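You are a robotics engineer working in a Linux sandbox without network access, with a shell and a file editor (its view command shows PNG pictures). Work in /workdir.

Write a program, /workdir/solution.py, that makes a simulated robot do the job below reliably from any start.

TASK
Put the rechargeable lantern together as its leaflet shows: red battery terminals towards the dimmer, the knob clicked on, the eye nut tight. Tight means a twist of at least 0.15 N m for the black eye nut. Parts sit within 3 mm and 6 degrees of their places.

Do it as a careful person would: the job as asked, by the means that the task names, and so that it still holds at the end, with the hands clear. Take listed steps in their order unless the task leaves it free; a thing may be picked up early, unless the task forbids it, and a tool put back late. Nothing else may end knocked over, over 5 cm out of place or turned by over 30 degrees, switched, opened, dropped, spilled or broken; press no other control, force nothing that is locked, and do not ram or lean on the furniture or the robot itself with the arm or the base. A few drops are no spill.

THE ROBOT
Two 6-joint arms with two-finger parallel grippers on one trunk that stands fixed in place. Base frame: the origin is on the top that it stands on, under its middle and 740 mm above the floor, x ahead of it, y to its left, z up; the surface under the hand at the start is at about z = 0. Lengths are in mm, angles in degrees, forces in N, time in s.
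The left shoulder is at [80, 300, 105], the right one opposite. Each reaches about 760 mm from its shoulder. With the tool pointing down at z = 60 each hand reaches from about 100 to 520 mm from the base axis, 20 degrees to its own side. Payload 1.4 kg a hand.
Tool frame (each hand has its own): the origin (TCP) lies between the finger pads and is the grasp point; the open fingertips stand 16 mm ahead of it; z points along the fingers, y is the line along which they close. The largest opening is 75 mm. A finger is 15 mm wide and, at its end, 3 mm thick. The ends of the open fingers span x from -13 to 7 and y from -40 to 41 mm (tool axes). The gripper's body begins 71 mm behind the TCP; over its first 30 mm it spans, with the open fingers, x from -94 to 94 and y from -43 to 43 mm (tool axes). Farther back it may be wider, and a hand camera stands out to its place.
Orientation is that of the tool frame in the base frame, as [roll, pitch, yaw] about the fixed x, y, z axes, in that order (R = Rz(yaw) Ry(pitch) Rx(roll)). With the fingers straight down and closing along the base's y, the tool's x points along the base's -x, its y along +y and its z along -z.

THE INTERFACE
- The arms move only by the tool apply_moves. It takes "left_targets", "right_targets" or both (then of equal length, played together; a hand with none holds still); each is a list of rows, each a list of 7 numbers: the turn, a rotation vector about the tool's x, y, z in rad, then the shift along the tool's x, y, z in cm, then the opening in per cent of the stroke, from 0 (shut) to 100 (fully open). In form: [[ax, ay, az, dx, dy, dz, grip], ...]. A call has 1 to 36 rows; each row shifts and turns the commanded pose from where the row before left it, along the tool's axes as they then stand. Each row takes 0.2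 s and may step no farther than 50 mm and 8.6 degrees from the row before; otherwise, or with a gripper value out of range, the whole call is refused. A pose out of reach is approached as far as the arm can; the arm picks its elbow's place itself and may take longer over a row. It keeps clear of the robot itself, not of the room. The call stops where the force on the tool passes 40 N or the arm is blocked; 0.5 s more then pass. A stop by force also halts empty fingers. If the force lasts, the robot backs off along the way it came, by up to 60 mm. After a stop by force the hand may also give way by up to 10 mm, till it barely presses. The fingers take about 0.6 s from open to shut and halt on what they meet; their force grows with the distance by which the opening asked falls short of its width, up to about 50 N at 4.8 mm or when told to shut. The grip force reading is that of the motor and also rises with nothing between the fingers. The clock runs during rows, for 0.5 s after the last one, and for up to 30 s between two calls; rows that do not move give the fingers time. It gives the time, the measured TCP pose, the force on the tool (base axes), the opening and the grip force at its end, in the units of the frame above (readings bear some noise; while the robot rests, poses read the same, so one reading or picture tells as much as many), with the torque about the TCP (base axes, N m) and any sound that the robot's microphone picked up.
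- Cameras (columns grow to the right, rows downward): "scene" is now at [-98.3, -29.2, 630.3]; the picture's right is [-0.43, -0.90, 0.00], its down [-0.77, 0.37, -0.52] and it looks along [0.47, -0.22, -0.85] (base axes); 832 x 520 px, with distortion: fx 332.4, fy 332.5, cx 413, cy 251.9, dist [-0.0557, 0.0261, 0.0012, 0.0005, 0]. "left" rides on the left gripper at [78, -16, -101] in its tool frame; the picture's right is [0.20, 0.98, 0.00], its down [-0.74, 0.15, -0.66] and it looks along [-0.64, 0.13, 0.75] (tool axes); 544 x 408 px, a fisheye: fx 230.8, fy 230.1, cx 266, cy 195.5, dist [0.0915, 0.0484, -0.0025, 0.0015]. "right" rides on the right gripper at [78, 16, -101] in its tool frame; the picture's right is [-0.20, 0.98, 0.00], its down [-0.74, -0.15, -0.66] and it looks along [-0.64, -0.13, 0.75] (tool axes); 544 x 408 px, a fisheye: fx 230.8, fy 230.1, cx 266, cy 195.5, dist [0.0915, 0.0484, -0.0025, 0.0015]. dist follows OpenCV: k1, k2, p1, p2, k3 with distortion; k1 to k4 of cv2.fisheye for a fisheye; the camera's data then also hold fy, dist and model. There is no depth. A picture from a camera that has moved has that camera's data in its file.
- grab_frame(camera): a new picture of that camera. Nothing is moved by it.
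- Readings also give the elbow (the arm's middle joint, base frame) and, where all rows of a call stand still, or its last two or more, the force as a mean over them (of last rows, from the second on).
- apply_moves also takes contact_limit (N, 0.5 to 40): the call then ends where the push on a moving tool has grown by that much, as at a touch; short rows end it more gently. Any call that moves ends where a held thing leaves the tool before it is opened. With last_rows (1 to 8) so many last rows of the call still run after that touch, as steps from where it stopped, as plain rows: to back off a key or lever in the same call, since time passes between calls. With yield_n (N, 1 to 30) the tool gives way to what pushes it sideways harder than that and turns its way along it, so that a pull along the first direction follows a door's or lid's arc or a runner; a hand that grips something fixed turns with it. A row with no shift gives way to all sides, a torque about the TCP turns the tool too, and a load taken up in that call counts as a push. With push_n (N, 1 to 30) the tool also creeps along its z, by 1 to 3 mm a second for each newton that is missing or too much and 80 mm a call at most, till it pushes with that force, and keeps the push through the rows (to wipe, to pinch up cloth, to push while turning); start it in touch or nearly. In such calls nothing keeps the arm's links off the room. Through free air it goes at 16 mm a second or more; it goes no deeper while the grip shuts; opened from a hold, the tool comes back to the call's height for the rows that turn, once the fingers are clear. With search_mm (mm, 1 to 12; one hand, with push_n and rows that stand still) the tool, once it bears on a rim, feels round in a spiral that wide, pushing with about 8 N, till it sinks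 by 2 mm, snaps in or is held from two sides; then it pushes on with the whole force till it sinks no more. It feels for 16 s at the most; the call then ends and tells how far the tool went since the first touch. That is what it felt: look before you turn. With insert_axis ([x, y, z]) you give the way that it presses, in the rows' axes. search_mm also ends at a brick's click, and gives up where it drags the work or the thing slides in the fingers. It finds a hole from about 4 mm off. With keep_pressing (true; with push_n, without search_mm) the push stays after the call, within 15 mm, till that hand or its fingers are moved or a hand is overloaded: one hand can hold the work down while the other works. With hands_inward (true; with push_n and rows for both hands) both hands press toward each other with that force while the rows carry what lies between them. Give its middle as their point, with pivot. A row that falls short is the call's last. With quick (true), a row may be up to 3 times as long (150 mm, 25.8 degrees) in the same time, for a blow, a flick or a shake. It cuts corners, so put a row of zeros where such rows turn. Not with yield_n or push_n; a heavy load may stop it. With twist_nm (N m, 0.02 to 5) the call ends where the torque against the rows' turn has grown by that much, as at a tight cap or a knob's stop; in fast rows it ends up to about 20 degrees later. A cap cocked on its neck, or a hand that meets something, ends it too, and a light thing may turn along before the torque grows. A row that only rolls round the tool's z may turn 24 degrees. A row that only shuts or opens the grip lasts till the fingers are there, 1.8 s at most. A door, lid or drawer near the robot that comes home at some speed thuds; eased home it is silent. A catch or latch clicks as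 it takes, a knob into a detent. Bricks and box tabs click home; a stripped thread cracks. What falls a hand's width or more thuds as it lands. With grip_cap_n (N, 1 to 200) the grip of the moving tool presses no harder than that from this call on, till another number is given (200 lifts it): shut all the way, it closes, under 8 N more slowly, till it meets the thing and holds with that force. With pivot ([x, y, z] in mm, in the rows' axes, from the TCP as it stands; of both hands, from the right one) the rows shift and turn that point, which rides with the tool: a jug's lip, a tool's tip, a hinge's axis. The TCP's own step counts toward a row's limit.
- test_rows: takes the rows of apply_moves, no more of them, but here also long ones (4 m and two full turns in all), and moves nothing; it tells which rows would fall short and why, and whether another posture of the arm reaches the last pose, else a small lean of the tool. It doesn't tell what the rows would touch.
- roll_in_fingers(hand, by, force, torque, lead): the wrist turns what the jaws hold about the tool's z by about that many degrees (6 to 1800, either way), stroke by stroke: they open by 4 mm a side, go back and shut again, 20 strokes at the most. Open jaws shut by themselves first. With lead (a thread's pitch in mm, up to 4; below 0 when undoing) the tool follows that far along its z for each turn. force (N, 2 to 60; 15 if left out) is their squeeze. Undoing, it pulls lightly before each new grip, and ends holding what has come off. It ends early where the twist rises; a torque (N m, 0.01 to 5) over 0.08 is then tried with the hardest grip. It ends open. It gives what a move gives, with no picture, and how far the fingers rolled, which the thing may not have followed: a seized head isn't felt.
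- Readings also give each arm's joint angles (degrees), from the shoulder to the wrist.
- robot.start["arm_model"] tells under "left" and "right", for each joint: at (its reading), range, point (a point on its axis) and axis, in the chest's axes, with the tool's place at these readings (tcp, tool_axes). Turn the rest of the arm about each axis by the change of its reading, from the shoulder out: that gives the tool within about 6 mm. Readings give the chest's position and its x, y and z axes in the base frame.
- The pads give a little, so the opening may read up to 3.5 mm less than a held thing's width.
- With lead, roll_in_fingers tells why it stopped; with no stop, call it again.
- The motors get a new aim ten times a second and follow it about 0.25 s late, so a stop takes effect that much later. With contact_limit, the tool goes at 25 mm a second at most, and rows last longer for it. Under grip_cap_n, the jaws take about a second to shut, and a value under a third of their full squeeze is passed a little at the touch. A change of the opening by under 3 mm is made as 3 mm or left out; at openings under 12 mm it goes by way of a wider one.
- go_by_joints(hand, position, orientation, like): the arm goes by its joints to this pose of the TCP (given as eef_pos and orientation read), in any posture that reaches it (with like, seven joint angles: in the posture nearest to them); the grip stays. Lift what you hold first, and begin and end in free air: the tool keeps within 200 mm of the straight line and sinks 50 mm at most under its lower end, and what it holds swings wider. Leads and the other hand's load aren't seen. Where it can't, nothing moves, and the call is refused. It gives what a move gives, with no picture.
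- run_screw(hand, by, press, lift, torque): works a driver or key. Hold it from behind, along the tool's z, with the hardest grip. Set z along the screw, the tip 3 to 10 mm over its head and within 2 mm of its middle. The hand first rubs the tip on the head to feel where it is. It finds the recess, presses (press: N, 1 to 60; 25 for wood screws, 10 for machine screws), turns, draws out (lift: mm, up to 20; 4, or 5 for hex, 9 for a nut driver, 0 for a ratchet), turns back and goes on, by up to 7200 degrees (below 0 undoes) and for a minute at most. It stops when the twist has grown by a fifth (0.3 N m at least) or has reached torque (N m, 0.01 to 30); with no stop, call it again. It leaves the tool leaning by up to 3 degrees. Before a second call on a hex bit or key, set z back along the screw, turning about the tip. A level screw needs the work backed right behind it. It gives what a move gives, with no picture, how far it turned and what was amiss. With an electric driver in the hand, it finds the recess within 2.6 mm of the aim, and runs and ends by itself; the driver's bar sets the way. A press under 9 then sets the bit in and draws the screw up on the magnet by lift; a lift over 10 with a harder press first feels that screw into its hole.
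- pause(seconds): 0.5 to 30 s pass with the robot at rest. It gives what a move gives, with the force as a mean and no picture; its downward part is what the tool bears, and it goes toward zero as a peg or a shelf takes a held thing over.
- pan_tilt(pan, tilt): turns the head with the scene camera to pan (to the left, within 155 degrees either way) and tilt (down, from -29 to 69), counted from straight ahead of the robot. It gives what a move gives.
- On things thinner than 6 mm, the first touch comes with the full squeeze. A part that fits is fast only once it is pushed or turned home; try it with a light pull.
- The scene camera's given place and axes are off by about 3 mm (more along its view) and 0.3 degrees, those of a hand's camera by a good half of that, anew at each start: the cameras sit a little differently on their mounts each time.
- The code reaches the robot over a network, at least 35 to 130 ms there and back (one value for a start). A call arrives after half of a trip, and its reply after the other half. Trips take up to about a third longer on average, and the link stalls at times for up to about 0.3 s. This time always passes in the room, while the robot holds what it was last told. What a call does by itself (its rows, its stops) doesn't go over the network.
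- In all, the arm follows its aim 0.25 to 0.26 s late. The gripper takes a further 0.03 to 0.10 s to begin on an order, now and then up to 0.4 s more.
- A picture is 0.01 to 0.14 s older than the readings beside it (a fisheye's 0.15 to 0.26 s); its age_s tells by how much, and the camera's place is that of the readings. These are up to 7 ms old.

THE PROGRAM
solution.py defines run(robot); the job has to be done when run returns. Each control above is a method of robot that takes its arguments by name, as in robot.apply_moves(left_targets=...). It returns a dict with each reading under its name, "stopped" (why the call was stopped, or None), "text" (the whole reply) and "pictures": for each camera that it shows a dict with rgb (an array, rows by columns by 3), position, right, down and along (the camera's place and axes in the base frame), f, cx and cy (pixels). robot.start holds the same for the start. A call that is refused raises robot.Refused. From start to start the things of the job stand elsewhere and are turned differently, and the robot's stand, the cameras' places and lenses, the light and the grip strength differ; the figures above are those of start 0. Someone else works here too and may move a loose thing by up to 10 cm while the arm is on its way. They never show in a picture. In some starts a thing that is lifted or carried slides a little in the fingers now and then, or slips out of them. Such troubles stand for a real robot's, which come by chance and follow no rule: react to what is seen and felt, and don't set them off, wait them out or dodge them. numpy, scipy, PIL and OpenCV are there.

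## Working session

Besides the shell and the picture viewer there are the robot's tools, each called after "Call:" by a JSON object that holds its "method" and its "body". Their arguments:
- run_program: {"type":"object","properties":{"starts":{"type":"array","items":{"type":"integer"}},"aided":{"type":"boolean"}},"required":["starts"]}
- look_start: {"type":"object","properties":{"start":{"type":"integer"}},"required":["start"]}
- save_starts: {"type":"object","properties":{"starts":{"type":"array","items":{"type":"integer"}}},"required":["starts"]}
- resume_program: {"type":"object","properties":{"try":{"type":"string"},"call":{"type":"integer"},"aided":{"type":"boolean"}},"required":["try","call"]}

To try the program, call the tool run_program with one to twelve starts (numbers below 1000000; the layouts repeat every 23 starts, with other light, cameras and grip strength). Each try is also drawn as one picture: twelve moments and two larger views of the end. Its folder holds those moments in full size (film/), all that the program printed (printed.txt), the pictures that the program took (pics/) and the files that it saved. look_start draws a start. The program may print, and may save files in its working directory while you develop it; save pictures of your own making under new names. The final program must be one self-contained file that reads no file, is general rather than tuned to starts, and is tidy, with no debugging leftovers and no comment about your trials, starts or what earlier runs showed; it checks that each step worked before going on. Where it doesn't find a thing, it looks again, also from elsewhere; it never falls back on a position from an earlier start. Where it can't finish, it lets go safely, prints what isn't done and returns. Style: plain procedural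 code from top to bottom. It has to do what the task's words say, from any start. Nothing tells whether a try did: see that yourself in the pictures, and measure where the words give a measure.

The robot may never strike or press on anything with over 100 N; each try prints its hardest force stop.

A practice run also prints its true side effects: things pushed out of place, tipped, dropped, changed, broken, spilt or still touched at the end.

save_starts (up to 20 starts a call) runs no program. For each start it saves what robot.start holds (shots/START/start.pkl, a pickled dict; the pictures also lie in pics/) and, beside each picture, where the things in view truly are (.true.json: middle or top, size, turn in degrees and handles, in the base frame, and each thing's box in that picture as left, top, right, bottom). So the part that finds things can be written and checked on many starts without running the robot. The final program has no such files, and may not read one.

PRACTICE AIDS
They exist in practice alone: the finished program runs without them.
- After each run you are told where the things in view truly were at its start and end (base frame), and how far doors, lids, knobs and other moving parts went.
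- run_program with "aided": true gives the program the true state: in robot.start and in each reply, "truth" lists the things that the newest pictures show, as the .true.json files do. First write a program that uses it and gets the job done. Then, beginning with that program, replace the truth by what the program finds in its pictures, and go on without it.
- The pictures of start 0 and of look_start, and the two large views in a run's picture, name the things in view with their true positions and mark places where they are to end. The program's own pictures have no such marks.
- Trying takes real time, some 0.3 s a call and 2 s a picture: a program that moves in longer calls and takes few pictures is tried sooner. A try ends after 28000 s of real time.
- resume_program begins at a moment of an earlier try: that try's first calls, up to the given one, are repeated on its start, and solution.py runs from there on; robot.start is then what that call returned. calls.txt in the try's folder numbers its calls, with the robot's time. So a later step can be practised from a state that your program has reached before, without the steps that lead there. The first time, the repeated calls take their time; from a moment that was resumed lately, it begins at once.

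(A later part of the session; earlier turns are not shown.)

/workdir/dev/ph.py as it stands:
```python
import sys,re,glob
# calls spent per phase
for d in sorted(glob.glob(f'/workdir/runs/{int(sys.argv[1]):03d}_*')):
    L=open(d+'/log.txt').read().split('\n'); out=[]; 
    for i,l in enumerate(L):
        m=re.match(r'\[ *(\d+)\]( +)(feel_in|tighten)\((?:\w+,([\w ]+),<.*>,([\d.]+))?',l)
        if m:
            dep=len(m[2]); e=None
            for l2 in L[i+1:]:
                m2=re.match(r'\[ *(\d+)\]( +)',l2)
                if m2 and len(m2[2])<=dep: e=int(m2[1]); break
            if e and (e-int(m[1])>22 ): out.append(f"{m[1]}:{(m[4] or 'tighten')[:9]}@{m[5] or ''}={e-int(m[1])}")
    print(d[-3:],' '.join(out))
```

View /workdir/tmp/o.png

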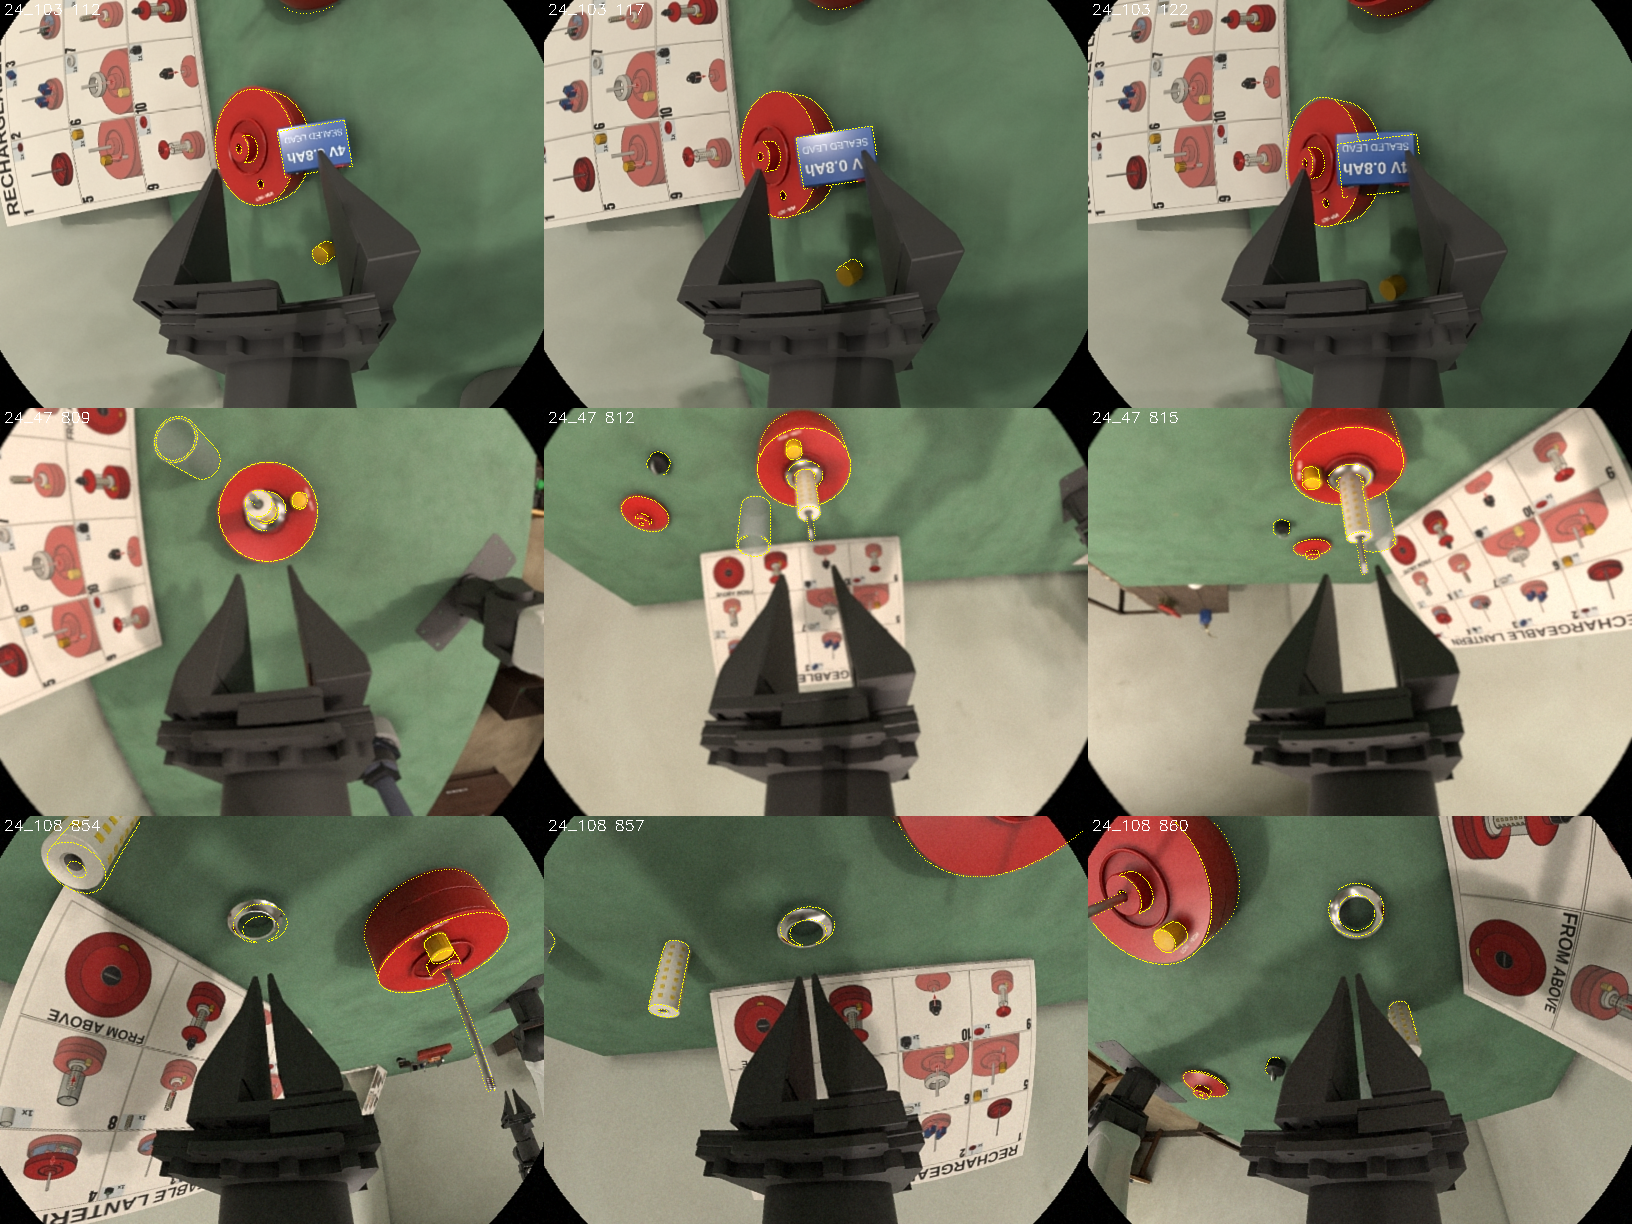

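```bash
cd /workdir/dev; python3 ph.py 24; cat rel.py | head -30; SKIP='park|glide|sight|sink|travel' W=190 ./lg 24_111 285 612 | grep -E "plan_part|tilt|line_up|check_hold|feel_in|refine|TROUBLE|press"
```

```text
103 932:dimmer@10=78
108 342:dimmer@10=86 436:dimmer@10=86 1043:reflector@14=56
111 309:second ba@10=75 388:second ba@10=75 471:second ba@10=76
t47 290:second ba@10=23
from ov import *
# rel.py run from to hand name [step]: true part pose relative to its seat (base axes), base pose, force in base-part axes
KN=dict(base='lantern base', battery='battery', dimmer='switch', deck='deck', knob='knob', reflector='reflector', column='column', globe='globe', hood='hood', nut='eye nut')
r,a,b,h,name=sys.argv[1],int(sys.argv[2]),int(sys.argv[3]),sys.argv[4],sys.argv[5].replace('_',' '); st=int(sys.argv[6]) if len(sys.argv)>6 else 1; B=None
for n,k,kw,c in load(r)['calls']:
    t=c.get('truth')
    if t: B=([x for x in t if 'lantern base' in x['name']] or [B])[0]
    if t and a<=n<=b and h+'_eef_pos' in c and (n-a)%st==0:
        P=[x for x in t if KN[KIND[name]] in x['name']]
        if not P: continue
        x=min(P,key=lambda x:norm(np.array(x['centre'])-c[h+'_eef_pos']))
        F=shift(*B['centre'][:2])@turn(Z,B['yaw'])@SEAT[name]
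        d=moved(inv(F),np.array([x['centre'],c[h+'_eef_pos']]))
        print(n,'d',d[0,:2].round(1),'foot',x['foot_top_z'][0]-SEAT[name][2,3],'yaw',int((x['yaw']-B['yaw']+180)%360-180),'tilt',x['tilt'],'base',[int(v) for v in B['centre'][:2]],int(B['yaw']),'hand',d[1].round(1),'F',(F[:3,:3].T@c[h+'_ft_force']).round().astype(int))
[ 291] refine(right,second battery,6) -> True q0.59 s1 <382.5,-179.1,-0.0,119>
[ 294] check_hold(right,second battery) -> right q0.89 s0 d[ 0.09 -1.26 -0.06 -0.1 -0.26 -0.42] held [11.28 0.09 34.45] mid [ 379.21 -180.96 67.82] yaw 119 tilt 1.3 TRUE [374.0, -182.0, 67.0
[ 297] check_hold(right,second battery) -> right q0.82 s1 d[-0.17 0.61 -0.27 0.23 0.02 -0.16] held [11.88 -0.07 34.16] mid [227.28 -92.04 67.25] yaw 90 tilt 0.8 TRUE [224.0, -95.0, 64.0] 90.
[ 298] refine(right,first battery) -> True q0.74 s2 d[-0. -0.02 -0.01 -0.1 0.02 -0.1 ] [26.08 3.11 3.47] tilt [0.43 0.28]
[ 300] line_up(right,second battery,0.0)
[ 305] check_hold(right,second battery) -> right q0.69 s1 d[ 0.15 0.37 -0.02 0.1 -0.21 0.52] held [12.09 0.09 33.94] mid [227.16 -97.84 36.05] yaw 91 tilt 0.5 TRUE [223.0, -98.0, 33.0] 91.0 
[ 305] refine(right,base) -> True q0.84 s11 <231.1,-70.9,0.2,91>
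[ 309] feel_in(right,second battery,<210.4,-97.0,35.9,-179>,10,0.5,0.6)
[ 385] line_up(right,second battery,0.0)
[ 387] check_hold(right,second battery) -> right q0.60 s1 d[ 0.09 0.16 0.23 -0.14 -0.03 0.14] held [12.07 0.21 33.69] mid [228.85 -96.24 36.59] yaw 91 tilt 0.1 TRUE [226.0, -99.0, 33.0] 90.0
[ 387] refine(right,base) -> True q0.86 s11 <231.3,-70.9,0.2,91>
[ 388] feel_in(right,second battery,<210.9,-97.0,35.7,-179>,10,0.5,0.6)
[ 464] line_up(right,second battery,0.0)
[ 467] check_hold(right,second battery) -> right q0.62 s1 d[ 0.11 0.64 0.2 -0.07 -0.11 -0. ] held [12.37 0.31 32.98] mid [227.57 -97.22 37.9 ] yaw 91 tilt 0.3 TRUE [225.0, -99.0, 34.0] 90.0 
[ 467] refine(right,base) -> True q0.88 s12 <231.4,-70.9,0.2,91>
[ 471] feel_in(right,second battery,<211.8,-97.1,35.6,-179>,10,0.5,0.6)
[ 548] TROUBLE in seat the second battery does not go into its seat
[ 548] TROUBLE in mount the second battery does not go into its seat
[ 548] TROUBLE in place_part the second battery does not go into its seat
[ 553] check_hold(right,second battery) -> right q0.92 s1 d[-0.07 0.52 0.21 1.55 0.56 0.33] held [12.6 0.23 32.37] mid [ 381.39 -180.93 72.41] yaw 30 tilt 1.7 TRUE [378.0, -180.0, 70.0] 29.0
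[ 563] plan_part(second battery,52)
[ 563] -> (right,(<-6.4,0.0,37.0,180>,(21,0,50,(0,180),-2)),None) tilt -50/0
[ 573] refine(right,second battery,6) -> True q0.73 s1 <380.6,-178.2,-0.0,29>
[ 576] check_hold(right,second battery) -> right q0.72 s1 d[0.4 0.39 0.15 0.27 0.07 0.41] held [24.81 0.39 29.21] mid [ 378.08 -179.96 68.08] yaw 29 tilt 1.1 TRUE [374.0, -181.0, 67.0] 28.0 
[ 579] check_hold(right,second battery) -> right q0.89 s13 d[-0.34 0.19 -0.23 -0.08 1.37 -0.51] held [25.21 0.57 29.1 ] mid [ 130.46 -144.17 183.74] yaw 90 tilt 1.4 TRUE [127.0, -145.0, 182.
[ 580] refine(right,first battery) -> True q0.68 s1 d[-0.02 0.01 -0.04 0.04 0. 0.01] [26.1 3.2 3.39] tilt [0.47 0.32]
[ 582] line_up(right,second battery,0.0)
[ 584] check_hold(right,second battery) -> right q0.79 s6 d[-0.13 0.09 -0.67 0.1 -0.35 -0.19] held [25.8 0.75 29.64] mid [229.57 -97.63 36.89] yaw 90 tilt 0.7 TRUE [229.0, -101.0, 36.0] 89.0
[ 584] refine(right,base) -> True q0.50 s14 <231.7,-70.9,0.3,91>
[ 588] feel_in(right,second battery,<229.8,-103.8,43.4,-89>,10,0.5,0.6)
[ 604] press_home(right,21) z 42.4
[ 606] check_hold(right,second battery) -> right q0.80 s1 d[ 1.78 0.14 1.15 0.31 -2.89 -0.9 ] held [23.75 0.9 30.31] mid [230.86 -96.02 22.68] yaw 90 tilt 3.3 TRUE [233.0, -100.0, 22.0] 90.0
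[ 606] refine(right,base) -> True q0.83 s10 <231.7,-70.9,0.3,91>
[ 612] sits(right,second battery) -> True q0.79 s1 d[-0.11 0.05 -1.68 -0.24 -0.97 1.22] [-26. 3. 4.5] tilt [ 0. -0.]
[ 612] refine(right,second battery,5) -> True q0.79 s4 d[-0.4 0.13 -1.35 -0.07 -0.21 1.18] [-26.4 3.13 3.15] tilt [-0.21 0.07]
[ 612] refine(right,first battery) -> True q0.75 s1 d[-0.01 -0.01 -0.03 0.01 -0.02 0.03] [26.08 3.21 3.36] tilt [0.44 0.33]
```

```bash
cd /workdir/dev; python3 rel.py 24_111 305 384 right second_battery 4; echo; python3 rel.py 24_111 472 546 right second_battery 8; echo; SKIP='park|glide|sight|sink|travel' W=190 ./lg 24_108 312 546 | grep -E "plan_part|tilt|line_up|check_hold|feel_in|refine|TROUBLE|press|sits"
```

```text
309 d [0.1 2.5] foot 9.5 yaw -1 tilt 4 base [230, -73] 91 hand [ 0.4 18.4 43.8] F [2 1 0]
313 d [0. 2.] foot 8.5 yaw 0 tilt 4 base [230, -72] 90 hand [-1.3 17.7 42.9] F [ 0 -1 -3]
317 d [0.1 3.5] foot 6.5 yaw -1 tilt 4 base [231, -73] 91 hand [ 0.9 19.6 41.2] F [ 0  0 -4]
321 d [0.1 2.5] foot 6.5 yaw -1 tilt 4 base [231, -73] 91 hand [ 0.6 19.1 41.4] F [-3 -1 -3]
325 d [0.1 3.5] foot 7.5 yaw 0 tilt 5 base [231, -73] 91 hand [-0.4 19.1 41.7] F [2 1 0]
329 d [0.1 3.5] foot 8.5 yaw -3 tilt 4 base [231, -73] 91 hand [ 0.9 20.  42.7] F [-3  0 -1]
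333 d [0.1 4.5] foot 7.5 yaw 0 tilt 5 base [231, -73] 91 hand [-0.4 20.9 42. ] F [ 0 -1  0]
337 d [1.1 2.4] foot 7.5 yaw -2 tilt 5 base [231, -73] 91 hand [ 1.3 19.3 42.7] F [ 2  1 -1]
341 d [0.1 4.5] foot 7.5 yaw -1 tilt 5 base [232, -73] 91 hand [-0.1 19.4 42.2] F [-2  1 -1]
345 d [-1.  5.] foot 7.5 yaw 2 tilt 4 base [232, -73] 90 hand [-2.2 20.5 42.4] F [2 2 0]
349 d [1. 5.] foot 7.5 yaw -3 tilt 5 base [232, -73] 90 hand [ 1.  21.9 42.7] F [-2 -1 -2]
353 d [-1.  3.] foot 6.5 yaw 2 tilt 5 base [232, -73] 90 hand [-0.9 19.8 41.5] F [ 0  0 -3]
357 d [0. 3.] foot 8.5 yaw 0 tilt 5 base [232, -73] 90 hand [-0.4 17.7 43.6] F [ 2  2 -2]
361 d [-1.  5.] foot 8.5 yaw -1 tilt 5 base [232, -73] 90 hand [-1.8 20.  42.9] F [-3  1 -1]
365 d [-1.  6.] foot 7.5 yaw 2 tilt 5 base [232, -73] 90 hand [-2.7 22.  42.1] F [ 3  2 -1]
369 d [1. 4.] foot 7.5 yaw -3 tilt 5 base [232, -74] 90 hand [ 1.8 20.6 42.9] F [-2 -2 -2]
373 d [-0.1  4.5] foot 6.5 yaw 3 tilt 5 base [233, -74] 89 hand [-1.5 19.3 41.8] F [-1  1 -4]
377 d [0. 5.] foot 6.5 yaw 0 tilt 5 base [233, -74] 90 hand [-0.8 20.3 41.3] F [3 1 0]
381 d [0. 6.] foot 8.5 yaw -2 tilt 5 base [233, -73] 90 hand [-0.2 22.2 42.8] F [-3 -2  0]

472 d [1.1 4.4] foot 8.5 yaw -1 tilt 7 base [235, -74] 91 hand [ 0.6 18.9 44. ] F [2 1 0]
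480 d [0.1 3.5] foot 6.5 yaw -2 tilt 7 base [235, -74] 91 hand [ 0.8 19.7 42.6] F [-1 -1 -2]
488 d [-0.9  4.5] foot 5.5 yaw 0 tilt 7 base [235, -74] 91 hand [-0.9 18.9 41.7] F [ 3  0 -1]
496 d [0. 5.] foot 6.5 yaw 1 tilt 7 base [235, -74] 90 hand [-0.2 20.7 43. ] F [ 1 -1 -3]
504 d [0. 6.] foot 6.5 yaw 0 tilt 7 base [236, -74] 90 hand [-0.6 20.1 42.3] F [-1  1 -2]
512 d [1. 8.] foot 5.5 yaw -3 tilt 8 base [236, -74] 90 hand [ 1.4 23.5 42.3] F [-4  0 -1]
520 d [0. 5.] foot 4.5 yaw -1 tilt 8 base [236, -74] 90 hand [-0.6 19.6 41.1] F [2 1 0]
528 d [0. 6.] foot 6.5 yaw 2 tilt 7 base [235, -74] 90 hand [-0.9 22.2 42.7] F [ 1  0 -1]
536 d [0. 5.] foot 5.5 yaw 2 tilt 8 base [236, -74] 90 hand [-1.5 20.  42.2] F [ 0  1 -2]
544 d [1.2 7.4] foot 6.5 yaw -3 tilt 8 base [236, -74] 91 hand [ 1.7 23.6 43.6] F [-3 -1 -2]

[ 312] refine(right,base) -> True q0.91 s6 <365.9,-49.7,-0.0,21>
[ 312] refine(right,second battery) -> True q0.88 s0 d[-0.01 0.02 0.02 -0.02 0.01 0.02] [-26.17 2.69 3.19] tilt [0.29 0.1 ]
[ 315] refine(right,base) -> True q0.94 s4 <365.9,-49.7,-0.0,22>
[ 315] refine(right,first battery) -> True q0.70 s0 d[ 0.01 0. 0. 0. 0.02 -0.01] [26.07 2.74 3.11] tilt [-0.13 0.02]
[ 315] refine(right,second battery) -> True q0.68 s0 d[-0. 0. 0.01 0.04 -0. 0.02] [-26.17 2.72 3.2 ] tilt [0.28 0.06]
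[ 315] refine(right,dimmer,5) -> True q0.80 s2 <179.1,-18.5,0.1,-59>
[ 315] refine(right,dimmer,5) -> True q0.79 s6 <179.7,-18.2,0.7,-59>
[ 315] refine(right,dimmer,5) -> True q0.85 s4 <180.1,-19.0,1.5,-59>
[ 318] refine(right,first battery) -> True q0.50 s2 d[ 0.02 -0.01 0.03 0.01 -0. 0.03] [26.1 2.73 3.14] tilt [-0.14 0.02]
[ 318] refine(right,second battery) -> True q0.83 s1 d[ 0.03 0.01 -0. 0.02 -0.02 -0.04] [-26.13 2.72 3.19] tilt [0.26 0.05]
[ 318] plan_part(dimmer,24)
[ 318] -> (right,(<-0.0,-4.9,34.1,-90>,(17,0,30,(90,270),0)),None) tilt -40/0
[ 322] refine(right,first battery) -> True q0.61 s1 d[-0. -0. 0.04 -0.01 -0.03 -0. ] [26.09 2.73 3.18] tilt [-0.17 0.03]
[ 322] refine(right,second battery) -> True q0.70 s0 d[ 0. -0. -0.01 0.02 -0. 0. ] [-26.13 2.72 3.18] tilt [0.25 0.03]
[ 324] refine(right,first battery) -> True q0.47 s0 d[-0. 0. 0.01 -0. -0.01 0. ] [26.1 2.73 3.19] tilt [-0.17 0.04]
[ 324] refine(right,second battery) -> True q0.67 s1 d[-0. -0.03 -0.03 0.01 0. -0. ] [-26.12 2.69 3.16] tilt [0.26 0.02]
[ 327] refine(right,dimmer,6) -> True q0.80 s5 <181.0,-19.2,0.0,-59>
[ 330] check_hold(right,dimmer) -> right q0.84 s1 d[ 0.3 -0.23 -0.05 0.27 -0.15 -0.05] held [17.63 -0.3 29.02] mid [181.62 -20.3 80.79] yaw -59 tilt 0.6 TRUE [180.0, -17.0, 80.0] -58.0 0
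[ 333] check_hold(right,dimmer) -> right q0.90 s4 d[-0.2 -0.3 0.34 -0.58 0.08 0.04] held [17.65 -0.1 28.57] mid [381. -85.83 80. ] yaw 22 tilt 0.9 TRUE [382.0, -80.0, 81.0] 22.0 1
[ 334] refine(right,first battery) -> True q0.80 s1 d[-0.04 0.01 0.05 -0.02 -0.02 0.02] [26.06 2.74 3.24] tilt [-0.2 0.05]
[ 334] refine(right,second battery) -> True q0.86 s3 d[ 0.05 -0.07 -0.07 -0.07 0.06 -0.07] [-26.07 2.64 3.09] tilt [0.31 0.1 ]
[ 336] line_up(right,dimmer,0.0)
[ 338] check_hold(right,dimmer) -> right q0.72 s1 d[ 0.07 0.23 0.06 -0.28 0.08 -0.05] held [17.47 -0.16 28.64] mid [380. -83.27 45.68] yaw 22 tilt 0.8 TRUE [380.0, -77.0, 46.0] 23.0 1
[ 338] refine(right,base) -> True q0.84 s4 <365.8,-49.5,-0.0,22>
[ 342] feel_in(right,dimmer,<381.9,-90.0,36.9,-69>,10,0.5,1)
[ 429] line_up(right,dimmer,0.0)
[ 432] check_hold(right,dimmer) -> right q0.77 s1 d[ 0.1 0.19 -0.01 -0.17 0. -0.1 ] held [17.34 -0.29 28.78] mid [379.71 -85.32 44.53] yaw 22 tilt 1.0 TRUE [381.0, -79.0, 46.0] 23.0 1
[ 432] refine(right,base) -> True q0.85 s4 <365.8,-49.5,-0.0,22>
[ 436] feel_in(right,dimmer,<381.8,-90.3,36.9,-69>,10,0.5,1)
[ 523] line_up(right,dimmer,0.0)
[ 526] check_hold(right,dimmer) -> right q0.72 s1 d[ 0.11 0.18 0.05 -0.09 -0.07 -0.18] held [17.19 -0.44 28.85] mid [379.55 -83.83 45.28] yaw 22 tilt 0.5 TRUE [381.0, -78.0, 46.0] 23.0 0
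[ 526] refine(right,base) -> True q0.83 s3 <365.7,-49.5,-0.0,22>
[ 530] feel_in(right,dimmer,<381.8,-90.6,36.9,-68>,10,0.5,1)
[ 538] press_home(right,13) z 36.0
[ 540] check_hold(right,dimmer) -> right q0.70 s5 d[-0.14 -4.79 1.81 -6. 0.04 -0.6 ] held [19.62 -0.31 24.34] mid [380.98 -86.19 32.2 ] yaw 21 tilt 5.4 TRUE [379.0, -77.0, 31.0] 24.0 0
[ 540] refine(right,base) -> True q0.83 s2 <365.7,-49.5,-0.0,22>
[ 546] sits(right,dimmer) -> True q0.80 s2 d[ 1.25 0.61 -0.14 -1.99 -1.27 -0.02] [ -0. -38. 4.] tilt [-0. 0.]
[ 546] refine(right,dimmer,5) -> True q0.80 s4 d[ 0.4 0.31 0.63 -0.36 -0.27 0.24] [ 0.4 -37.69 4.63] tilt [-0.27 0.36]
[ 546] refine(right,first battery) -> True q0.90 s1 d[ 0.01 -0.01 0.01 -0.04 -0. -0.06] [26.09 2.72 3.23] tilt [-0.17 0.06]
[ 546] refine(right,second battery) -> True q0.87 s1 d[-0.02 -0.01 0. -0.04 0. -0.04] [-26.05 2.61 3.1 ] tilt [0.34 0.1 ]
```

```bash
cd /workdir/dev; python3 rel.py 24_108 342 428 right dimmer 4;python3 rel.py 24_108 526 540 right dimmer 1; SKIP='park|sight|travel' W=150 ./lg 24_108 342 362; cat pe.py
```

```text
342 d [-0.8  0.3] foot 13.0 yaw 0 tilt 1 base [364, -42] 23 hand [-0.1 -2.4 48.6] F [-1  1 -2]
346 d [-0.8  0.3] foot 11.0 yaw 1 tilt 0 base [364, -42] 23 hand [ 0.3 -2.3 46.3] F [1 0 1]
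350 d [ 0.1 -0.1] foot 11.0 yaw -1 tilt 0 base [364, -42] 23 hand [ 0.9 -1.2 46.6] F [0 0 0]
354 d [ 1.1 -0.5] foot 11.0 yaw 0 tilt 0 base [364, -42] 23 hand [ 1.2 -3.  46.1] F [1 0 0]
358 d [-1.2 -0.6] foot 12.0 yaw 2 tilt 1 base [364, -42] 23 hand [-0.1 -3.5 47.4] F [0 0 1]
362 d [-2.5 -1.1] foot 12.0 yaw -3 tilt 0 base [364, -42] 23 hand [-1.7 -2.6 47.4] F [0 0 1]
366 d [ 0.7 -1.4] foot 14.0 yaw 2 tilt 1 base [364, -42] 23 hand [ 1.4 -2.  48.7] F [1 0 0]
370 d [ 1.6 -1.8] foot 12.0 yaw -2 tilt 0 base [364, -42] 23 hand [ 1.8 -3.2 47.6] F [0 0 1]
374 d [-0.6 -1.9] foot 11.0 yaw -1 tilt 1 base [364, -42] 23 hand [-0.3 -3.8 46.3] F [1 0 1]
378 d [ 1.6 -1.8] foot 12.0 yaw -4 tilt 1 base [364, -42] 23 hand [ 1.3 -2.5 47.9] F [ 0 -1  1]
382 d [ 2.5 -2.2] foot 12.0 yaw 1 tilt 1 base [364, -42] 23 hand [ 2.9 -3.1 47.6] F [1 0 2]
386 d [-1.6 -1.5] foot 13.0 yaw 1 tilt 1 base [364, -42] 23 hand [-0.7 -4.7 47.9] F [0 0 2]
390 d [-1.6 -1.5] foot 12.0 yaw -4 tilt 1 base [364, -42] 23 hand [-1.7 -2.3 47.5] F [-1 -1  1]
394 d [ 1.6 -1.8] foot 10.0 yaw 4 tilt 1 base [364, -42] 23 hand [ 2.3 -2.1 45.2] F [ 0 -1  1]
398 d [-3.8 -1.7] foot 10.0 yaw -2 tilt 0 base [364, -42] 23 hand [-3.  -2.7 45.3] F [1 1 2]
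402 d [ 1.6 -1.8] foot 11.0 yaw -4 tilt 1 base [364, -42] 23 hand [ 2.2 -3.4 46.6] F [1 0 1]
406 d [ 1.1 -0.5] foot 13.0 yaw 4 tilt 1 base [364, -42] 23 hand [ 1.5 -1.2 48.6] F [0 0 1]
410 d [ 2.9 -1.3] foot 12.0 yaw -6 tilt 1 base [364, -42] 23 hand [ 2.6 -2.5 47.8] F [0 0 1]
414 d [ 2.  -0.9] foot 13.0 yaw 4 tilt 1 base [364, -42] 23 hand [ 2.4 -4.1 48.1] F [0 0 1]
418 d [-2.  -2.4] foot 11.0 yaw -1 tilt 1 base [364, -42] 23 hand [-1.5 -4.9 46.6] F [0 0 2]
422 d [ 3.8 -1.6] foot 12.0 yaw 5 tilt 1 base [364, -42] 23 hand [ 4.8 -3.5 47.1] F [0 0 2]
426 d [-2.1 -0.2] foot 11.0 yaw -3 tilt 1 base [364, -42] 23 hand [-1.8 -1.1 46. ] F [0 0 0]
527 d [ 0.3 -2.3] foot 15.0 yaw 0 tilt 0 base [364, -42] 23 hand [ 1.3 -2.5 51. ] F [4 0 0]
528 d [ 0.3 -2.3] foot 15.0 yaw 0 tilt 0 base [364, -42] 23 hand [ 0.7 -3.  50.1] F [-1  1  0]
529 d [ 0.3 -2.3] foot 15.0 yaw 0 tilt 0 base [364, -42] 23 hand [ 0.8 -3.1 50. ] F [0 0 0]
530 d [-1.6 -1.5] foot 12.0 yaw 0 tilt 1 base [364, -42] 23 hand [-0.7 -3.  46.8] F [0 0 0]
531 d [-0.3 -1. ] foot 9.0 yaw 0 tilt 0 base [364, -42] 23 hand [-0.5 -1.6 44.4] F [ 3 -1  1]
532 d [-0.3 -1. ] foot 8.0 yaw 0 tilt 0 base [364, -42] 23 hand [-0.1 -2.9 42.9] F [-1  1  2]
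533 d [-0.3 -1. ] foot 4.0 yaw 0 tilt 0 base [364, -42] 23 hand [-0.2 -1.4 38.6] F [2 0 1]
534 d [-0.3 -1. ] foot 0.0 yaw 0 tilt 0 base [364, -42] 23 hand [ 0.5 -2.3 35. ] F [1 0 2]
535 d [-0.3 -1. ] foot 0.0 yaw 1 tilt 0 base [364, -42] 23 hand [ 0.2 -2.6 34.5] F [0 0 4]
536 d [-0.3 -1. ] foot 0.0 yaw 1 tilt 0 base [364, -42] 23 hand [ 0.  -3.4 33.5] F [0 1 8]
537 d [-0.3 -1. ] foot 0.0 yaw 1 tilt 0 base [364, -42] 23 hand [-0.1 -3.4 32.6] F [ 0  0 12]
538 d [-0.3 -1. ] foot 0.0 yaw 1 tilt 0 base [364, -42] 23 hand [-0.4 -1.9 35. ] F [-4  1 -1]
539 d [ 0.1 -0.1] foot 0.0 yaw 1 tilt 0 base [364, -42] 23 hand [ 0.8 -2.5 35.2] F [-1  0 -1]
[ 342] settle(right,<381.9,-90.0,49.9,-69>,0.8,[18, 0, 29]) err [ 0.13 -0.17 -0.06] [ 0. -0.09 0.24]
[ 342] -> <381.9,-90.0,36.9,-69> 
[ 342] push_in(right,dimmer,<381.9,-90.0,36.9,-69>)
[ 342] feel_in(right,dimmer,<381.9,-90.0,36.9,-69>,10,0.5,1)
[ 342] sink(right,<381.9,-90.0,36.9,-69>,13){'slack': 5} -> True h 12.9
[ 343] glide(right,<381.9,-90.0,47.3,-69>,4){'free': False} err [0.95 0.91 0.47] [ 0.2 0.01 -0.2 ]
[ 344] glide(right,<381.9,-90.0,44.8,-69>,4){'free': False} err [1.72 0.3 2.56] [ 0.4 0.01 -0.2 ]
[ 344] sink(right,<381.9,-90.0,36.9,-69>,4,2.5) -> False h 10.5
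[ 346] glide(right,<380.8,-90.0,44.3,-68>,4){'free': False} err [ 1.41 -0.04 3.19] [ 0.56 -0. -0.3 ]
[ 348] glide(right,<381.1,-90.8,44.3,-70>,4){'free': False} err [1.39 0.74 2.21] [ 0.55 -0.07 -0.23]
[ 350] glide(right,<380.8,-89.6,44.2,-70>,4){'free': False} err [1.49 0.95 3.52] [ 0.43 -0.06 -0.15]
[ 352] glide(right,<379.8,-91.1,44.1,-67>,4){'free': False} err [0.45 1.79 4.34] [ 0.24 0.01 -0.44]
[ 354] glide(right,<381.8,-91.3,44.1,-69>,4){'free': False} err [1.14 1.07 3.08] [ 0.28 0.04 -0.22]
[ 356] glide(right,<379.7,-90.2,44.0,-71>,4){'free': False} err [2.02 0.61 5.56] [ 0.44 -0.13 -0.43]
[ 358] glide(right,<380.3,-92.3,43.9,-67>,4){'free': False} err [1.36 1.18 4.53] [ 0.51 -0.08 -0.39]
[ 360] glide(right,<381.4,-90.2,43.9,-67>,4){'free': False} err [2.05 0.44 5.58] [ 0.62 -0.07 -0.38]
[ 362] glide(right,<378.2,-91.0,43.9,-72>,4){'free': False} err [1.63 0.23 4.26] [ 0.48 -0.1 -0.11]
from ov import *
import re, ov
# perception error of held part relative to base at first push_in: estimate - truth in (tool x horizontal, tool y, z)
KN=dict(base='lantern base', battery='battery', dimmer='switch', deck='deck', knob='knob', reflector='reflector', column='column', globe='globe', hood='hood', nut='eye nut')
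CZ=dict(battery=17.3,dimmer=27,deck=17.6,knob=7.5,reflector=6.5,column=32,globe=42,hood=13.5,nut=15)
rows=[]
for d in sorted(glob.glob(f'/workdir/runs/{int(sys.argv[1]):03d}_*')):
    Ls=open(d+'/log.txt').read().split('\n'); calls=load(d)['calls']; by={c[0]:c for c in calls}; done=set(); out=[]
    for i,l in enumerate(Ls):
        if 'mount(' in l: done=set()
        m=re.match(r'\[ *(\d+)\]( +)push_in\((\w+),([\w ]+),',l)
        if not m or m[4] in done: continue
        n,h,name=int(m[1]),m[3],m[4]; done.add(name)
        g=max(c[0] for c in calls if c[1]=='grab_frame' and c[0]<=n)
        cam,p,s=pic(d,g); restore(s); L.picture=lambda c,p=p: p
        try: refine(check_hold(h,name),'base')
        except Trouble: continue
        errs=[]; B=None
        for k in range(g-8,n+5):
            c=by.get(k); t=c and c[3].get('truth')
            if t: B=([x for x in t if 'lantern base' in x['name']] or [B])[0]
            if k<g or not t or h+'_eef_pos' not in c[3] or not B: continue
            P=[x for x in t if KN[KIND[name]] in x['name']]
            if not P: continue
            q=min(P,key=lambda x:norm(np.array(x['centre'])-c[3][h+'_eef_pos']))
            note_joints(h,read_pose(c[3],h)); T=true_tool(h)
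            est=moved(inv(located('base'))@located(name),np.array([[0,0,CZ[KIND[name]]]]))[0]
            tru=moved(inv(shift(*B['centre'][:2])@turn(Z,B['yaw'])),np.array([q['centre']]))[0]
            dd=located('base')[:3,:3]@(est-tru); y=T[:2,1]/norm(T[:2,1]); x=np.array([-y[1],y[0]])
            errs.append([dd[:2]@x,dd[:2]@y,dd[2]])
        if errs and norm(np.mean(errs,0))<20: e=np.mean(errs,0); rows.append((KIND[name],*e)); out.append(f"{KIND[name][:4]}({e[0]:.1f},{e[1]:.1f},{e[2]:.1f})")
    print(d[-3:],*out[:11]); ov._c.clear()
for k in CZ:
    a=np.array([r[1:] for r in rows if r[0]==k])
    if len(a): print(k,len(a),a.mean(0).round(1),a.std(0).round(1))
```

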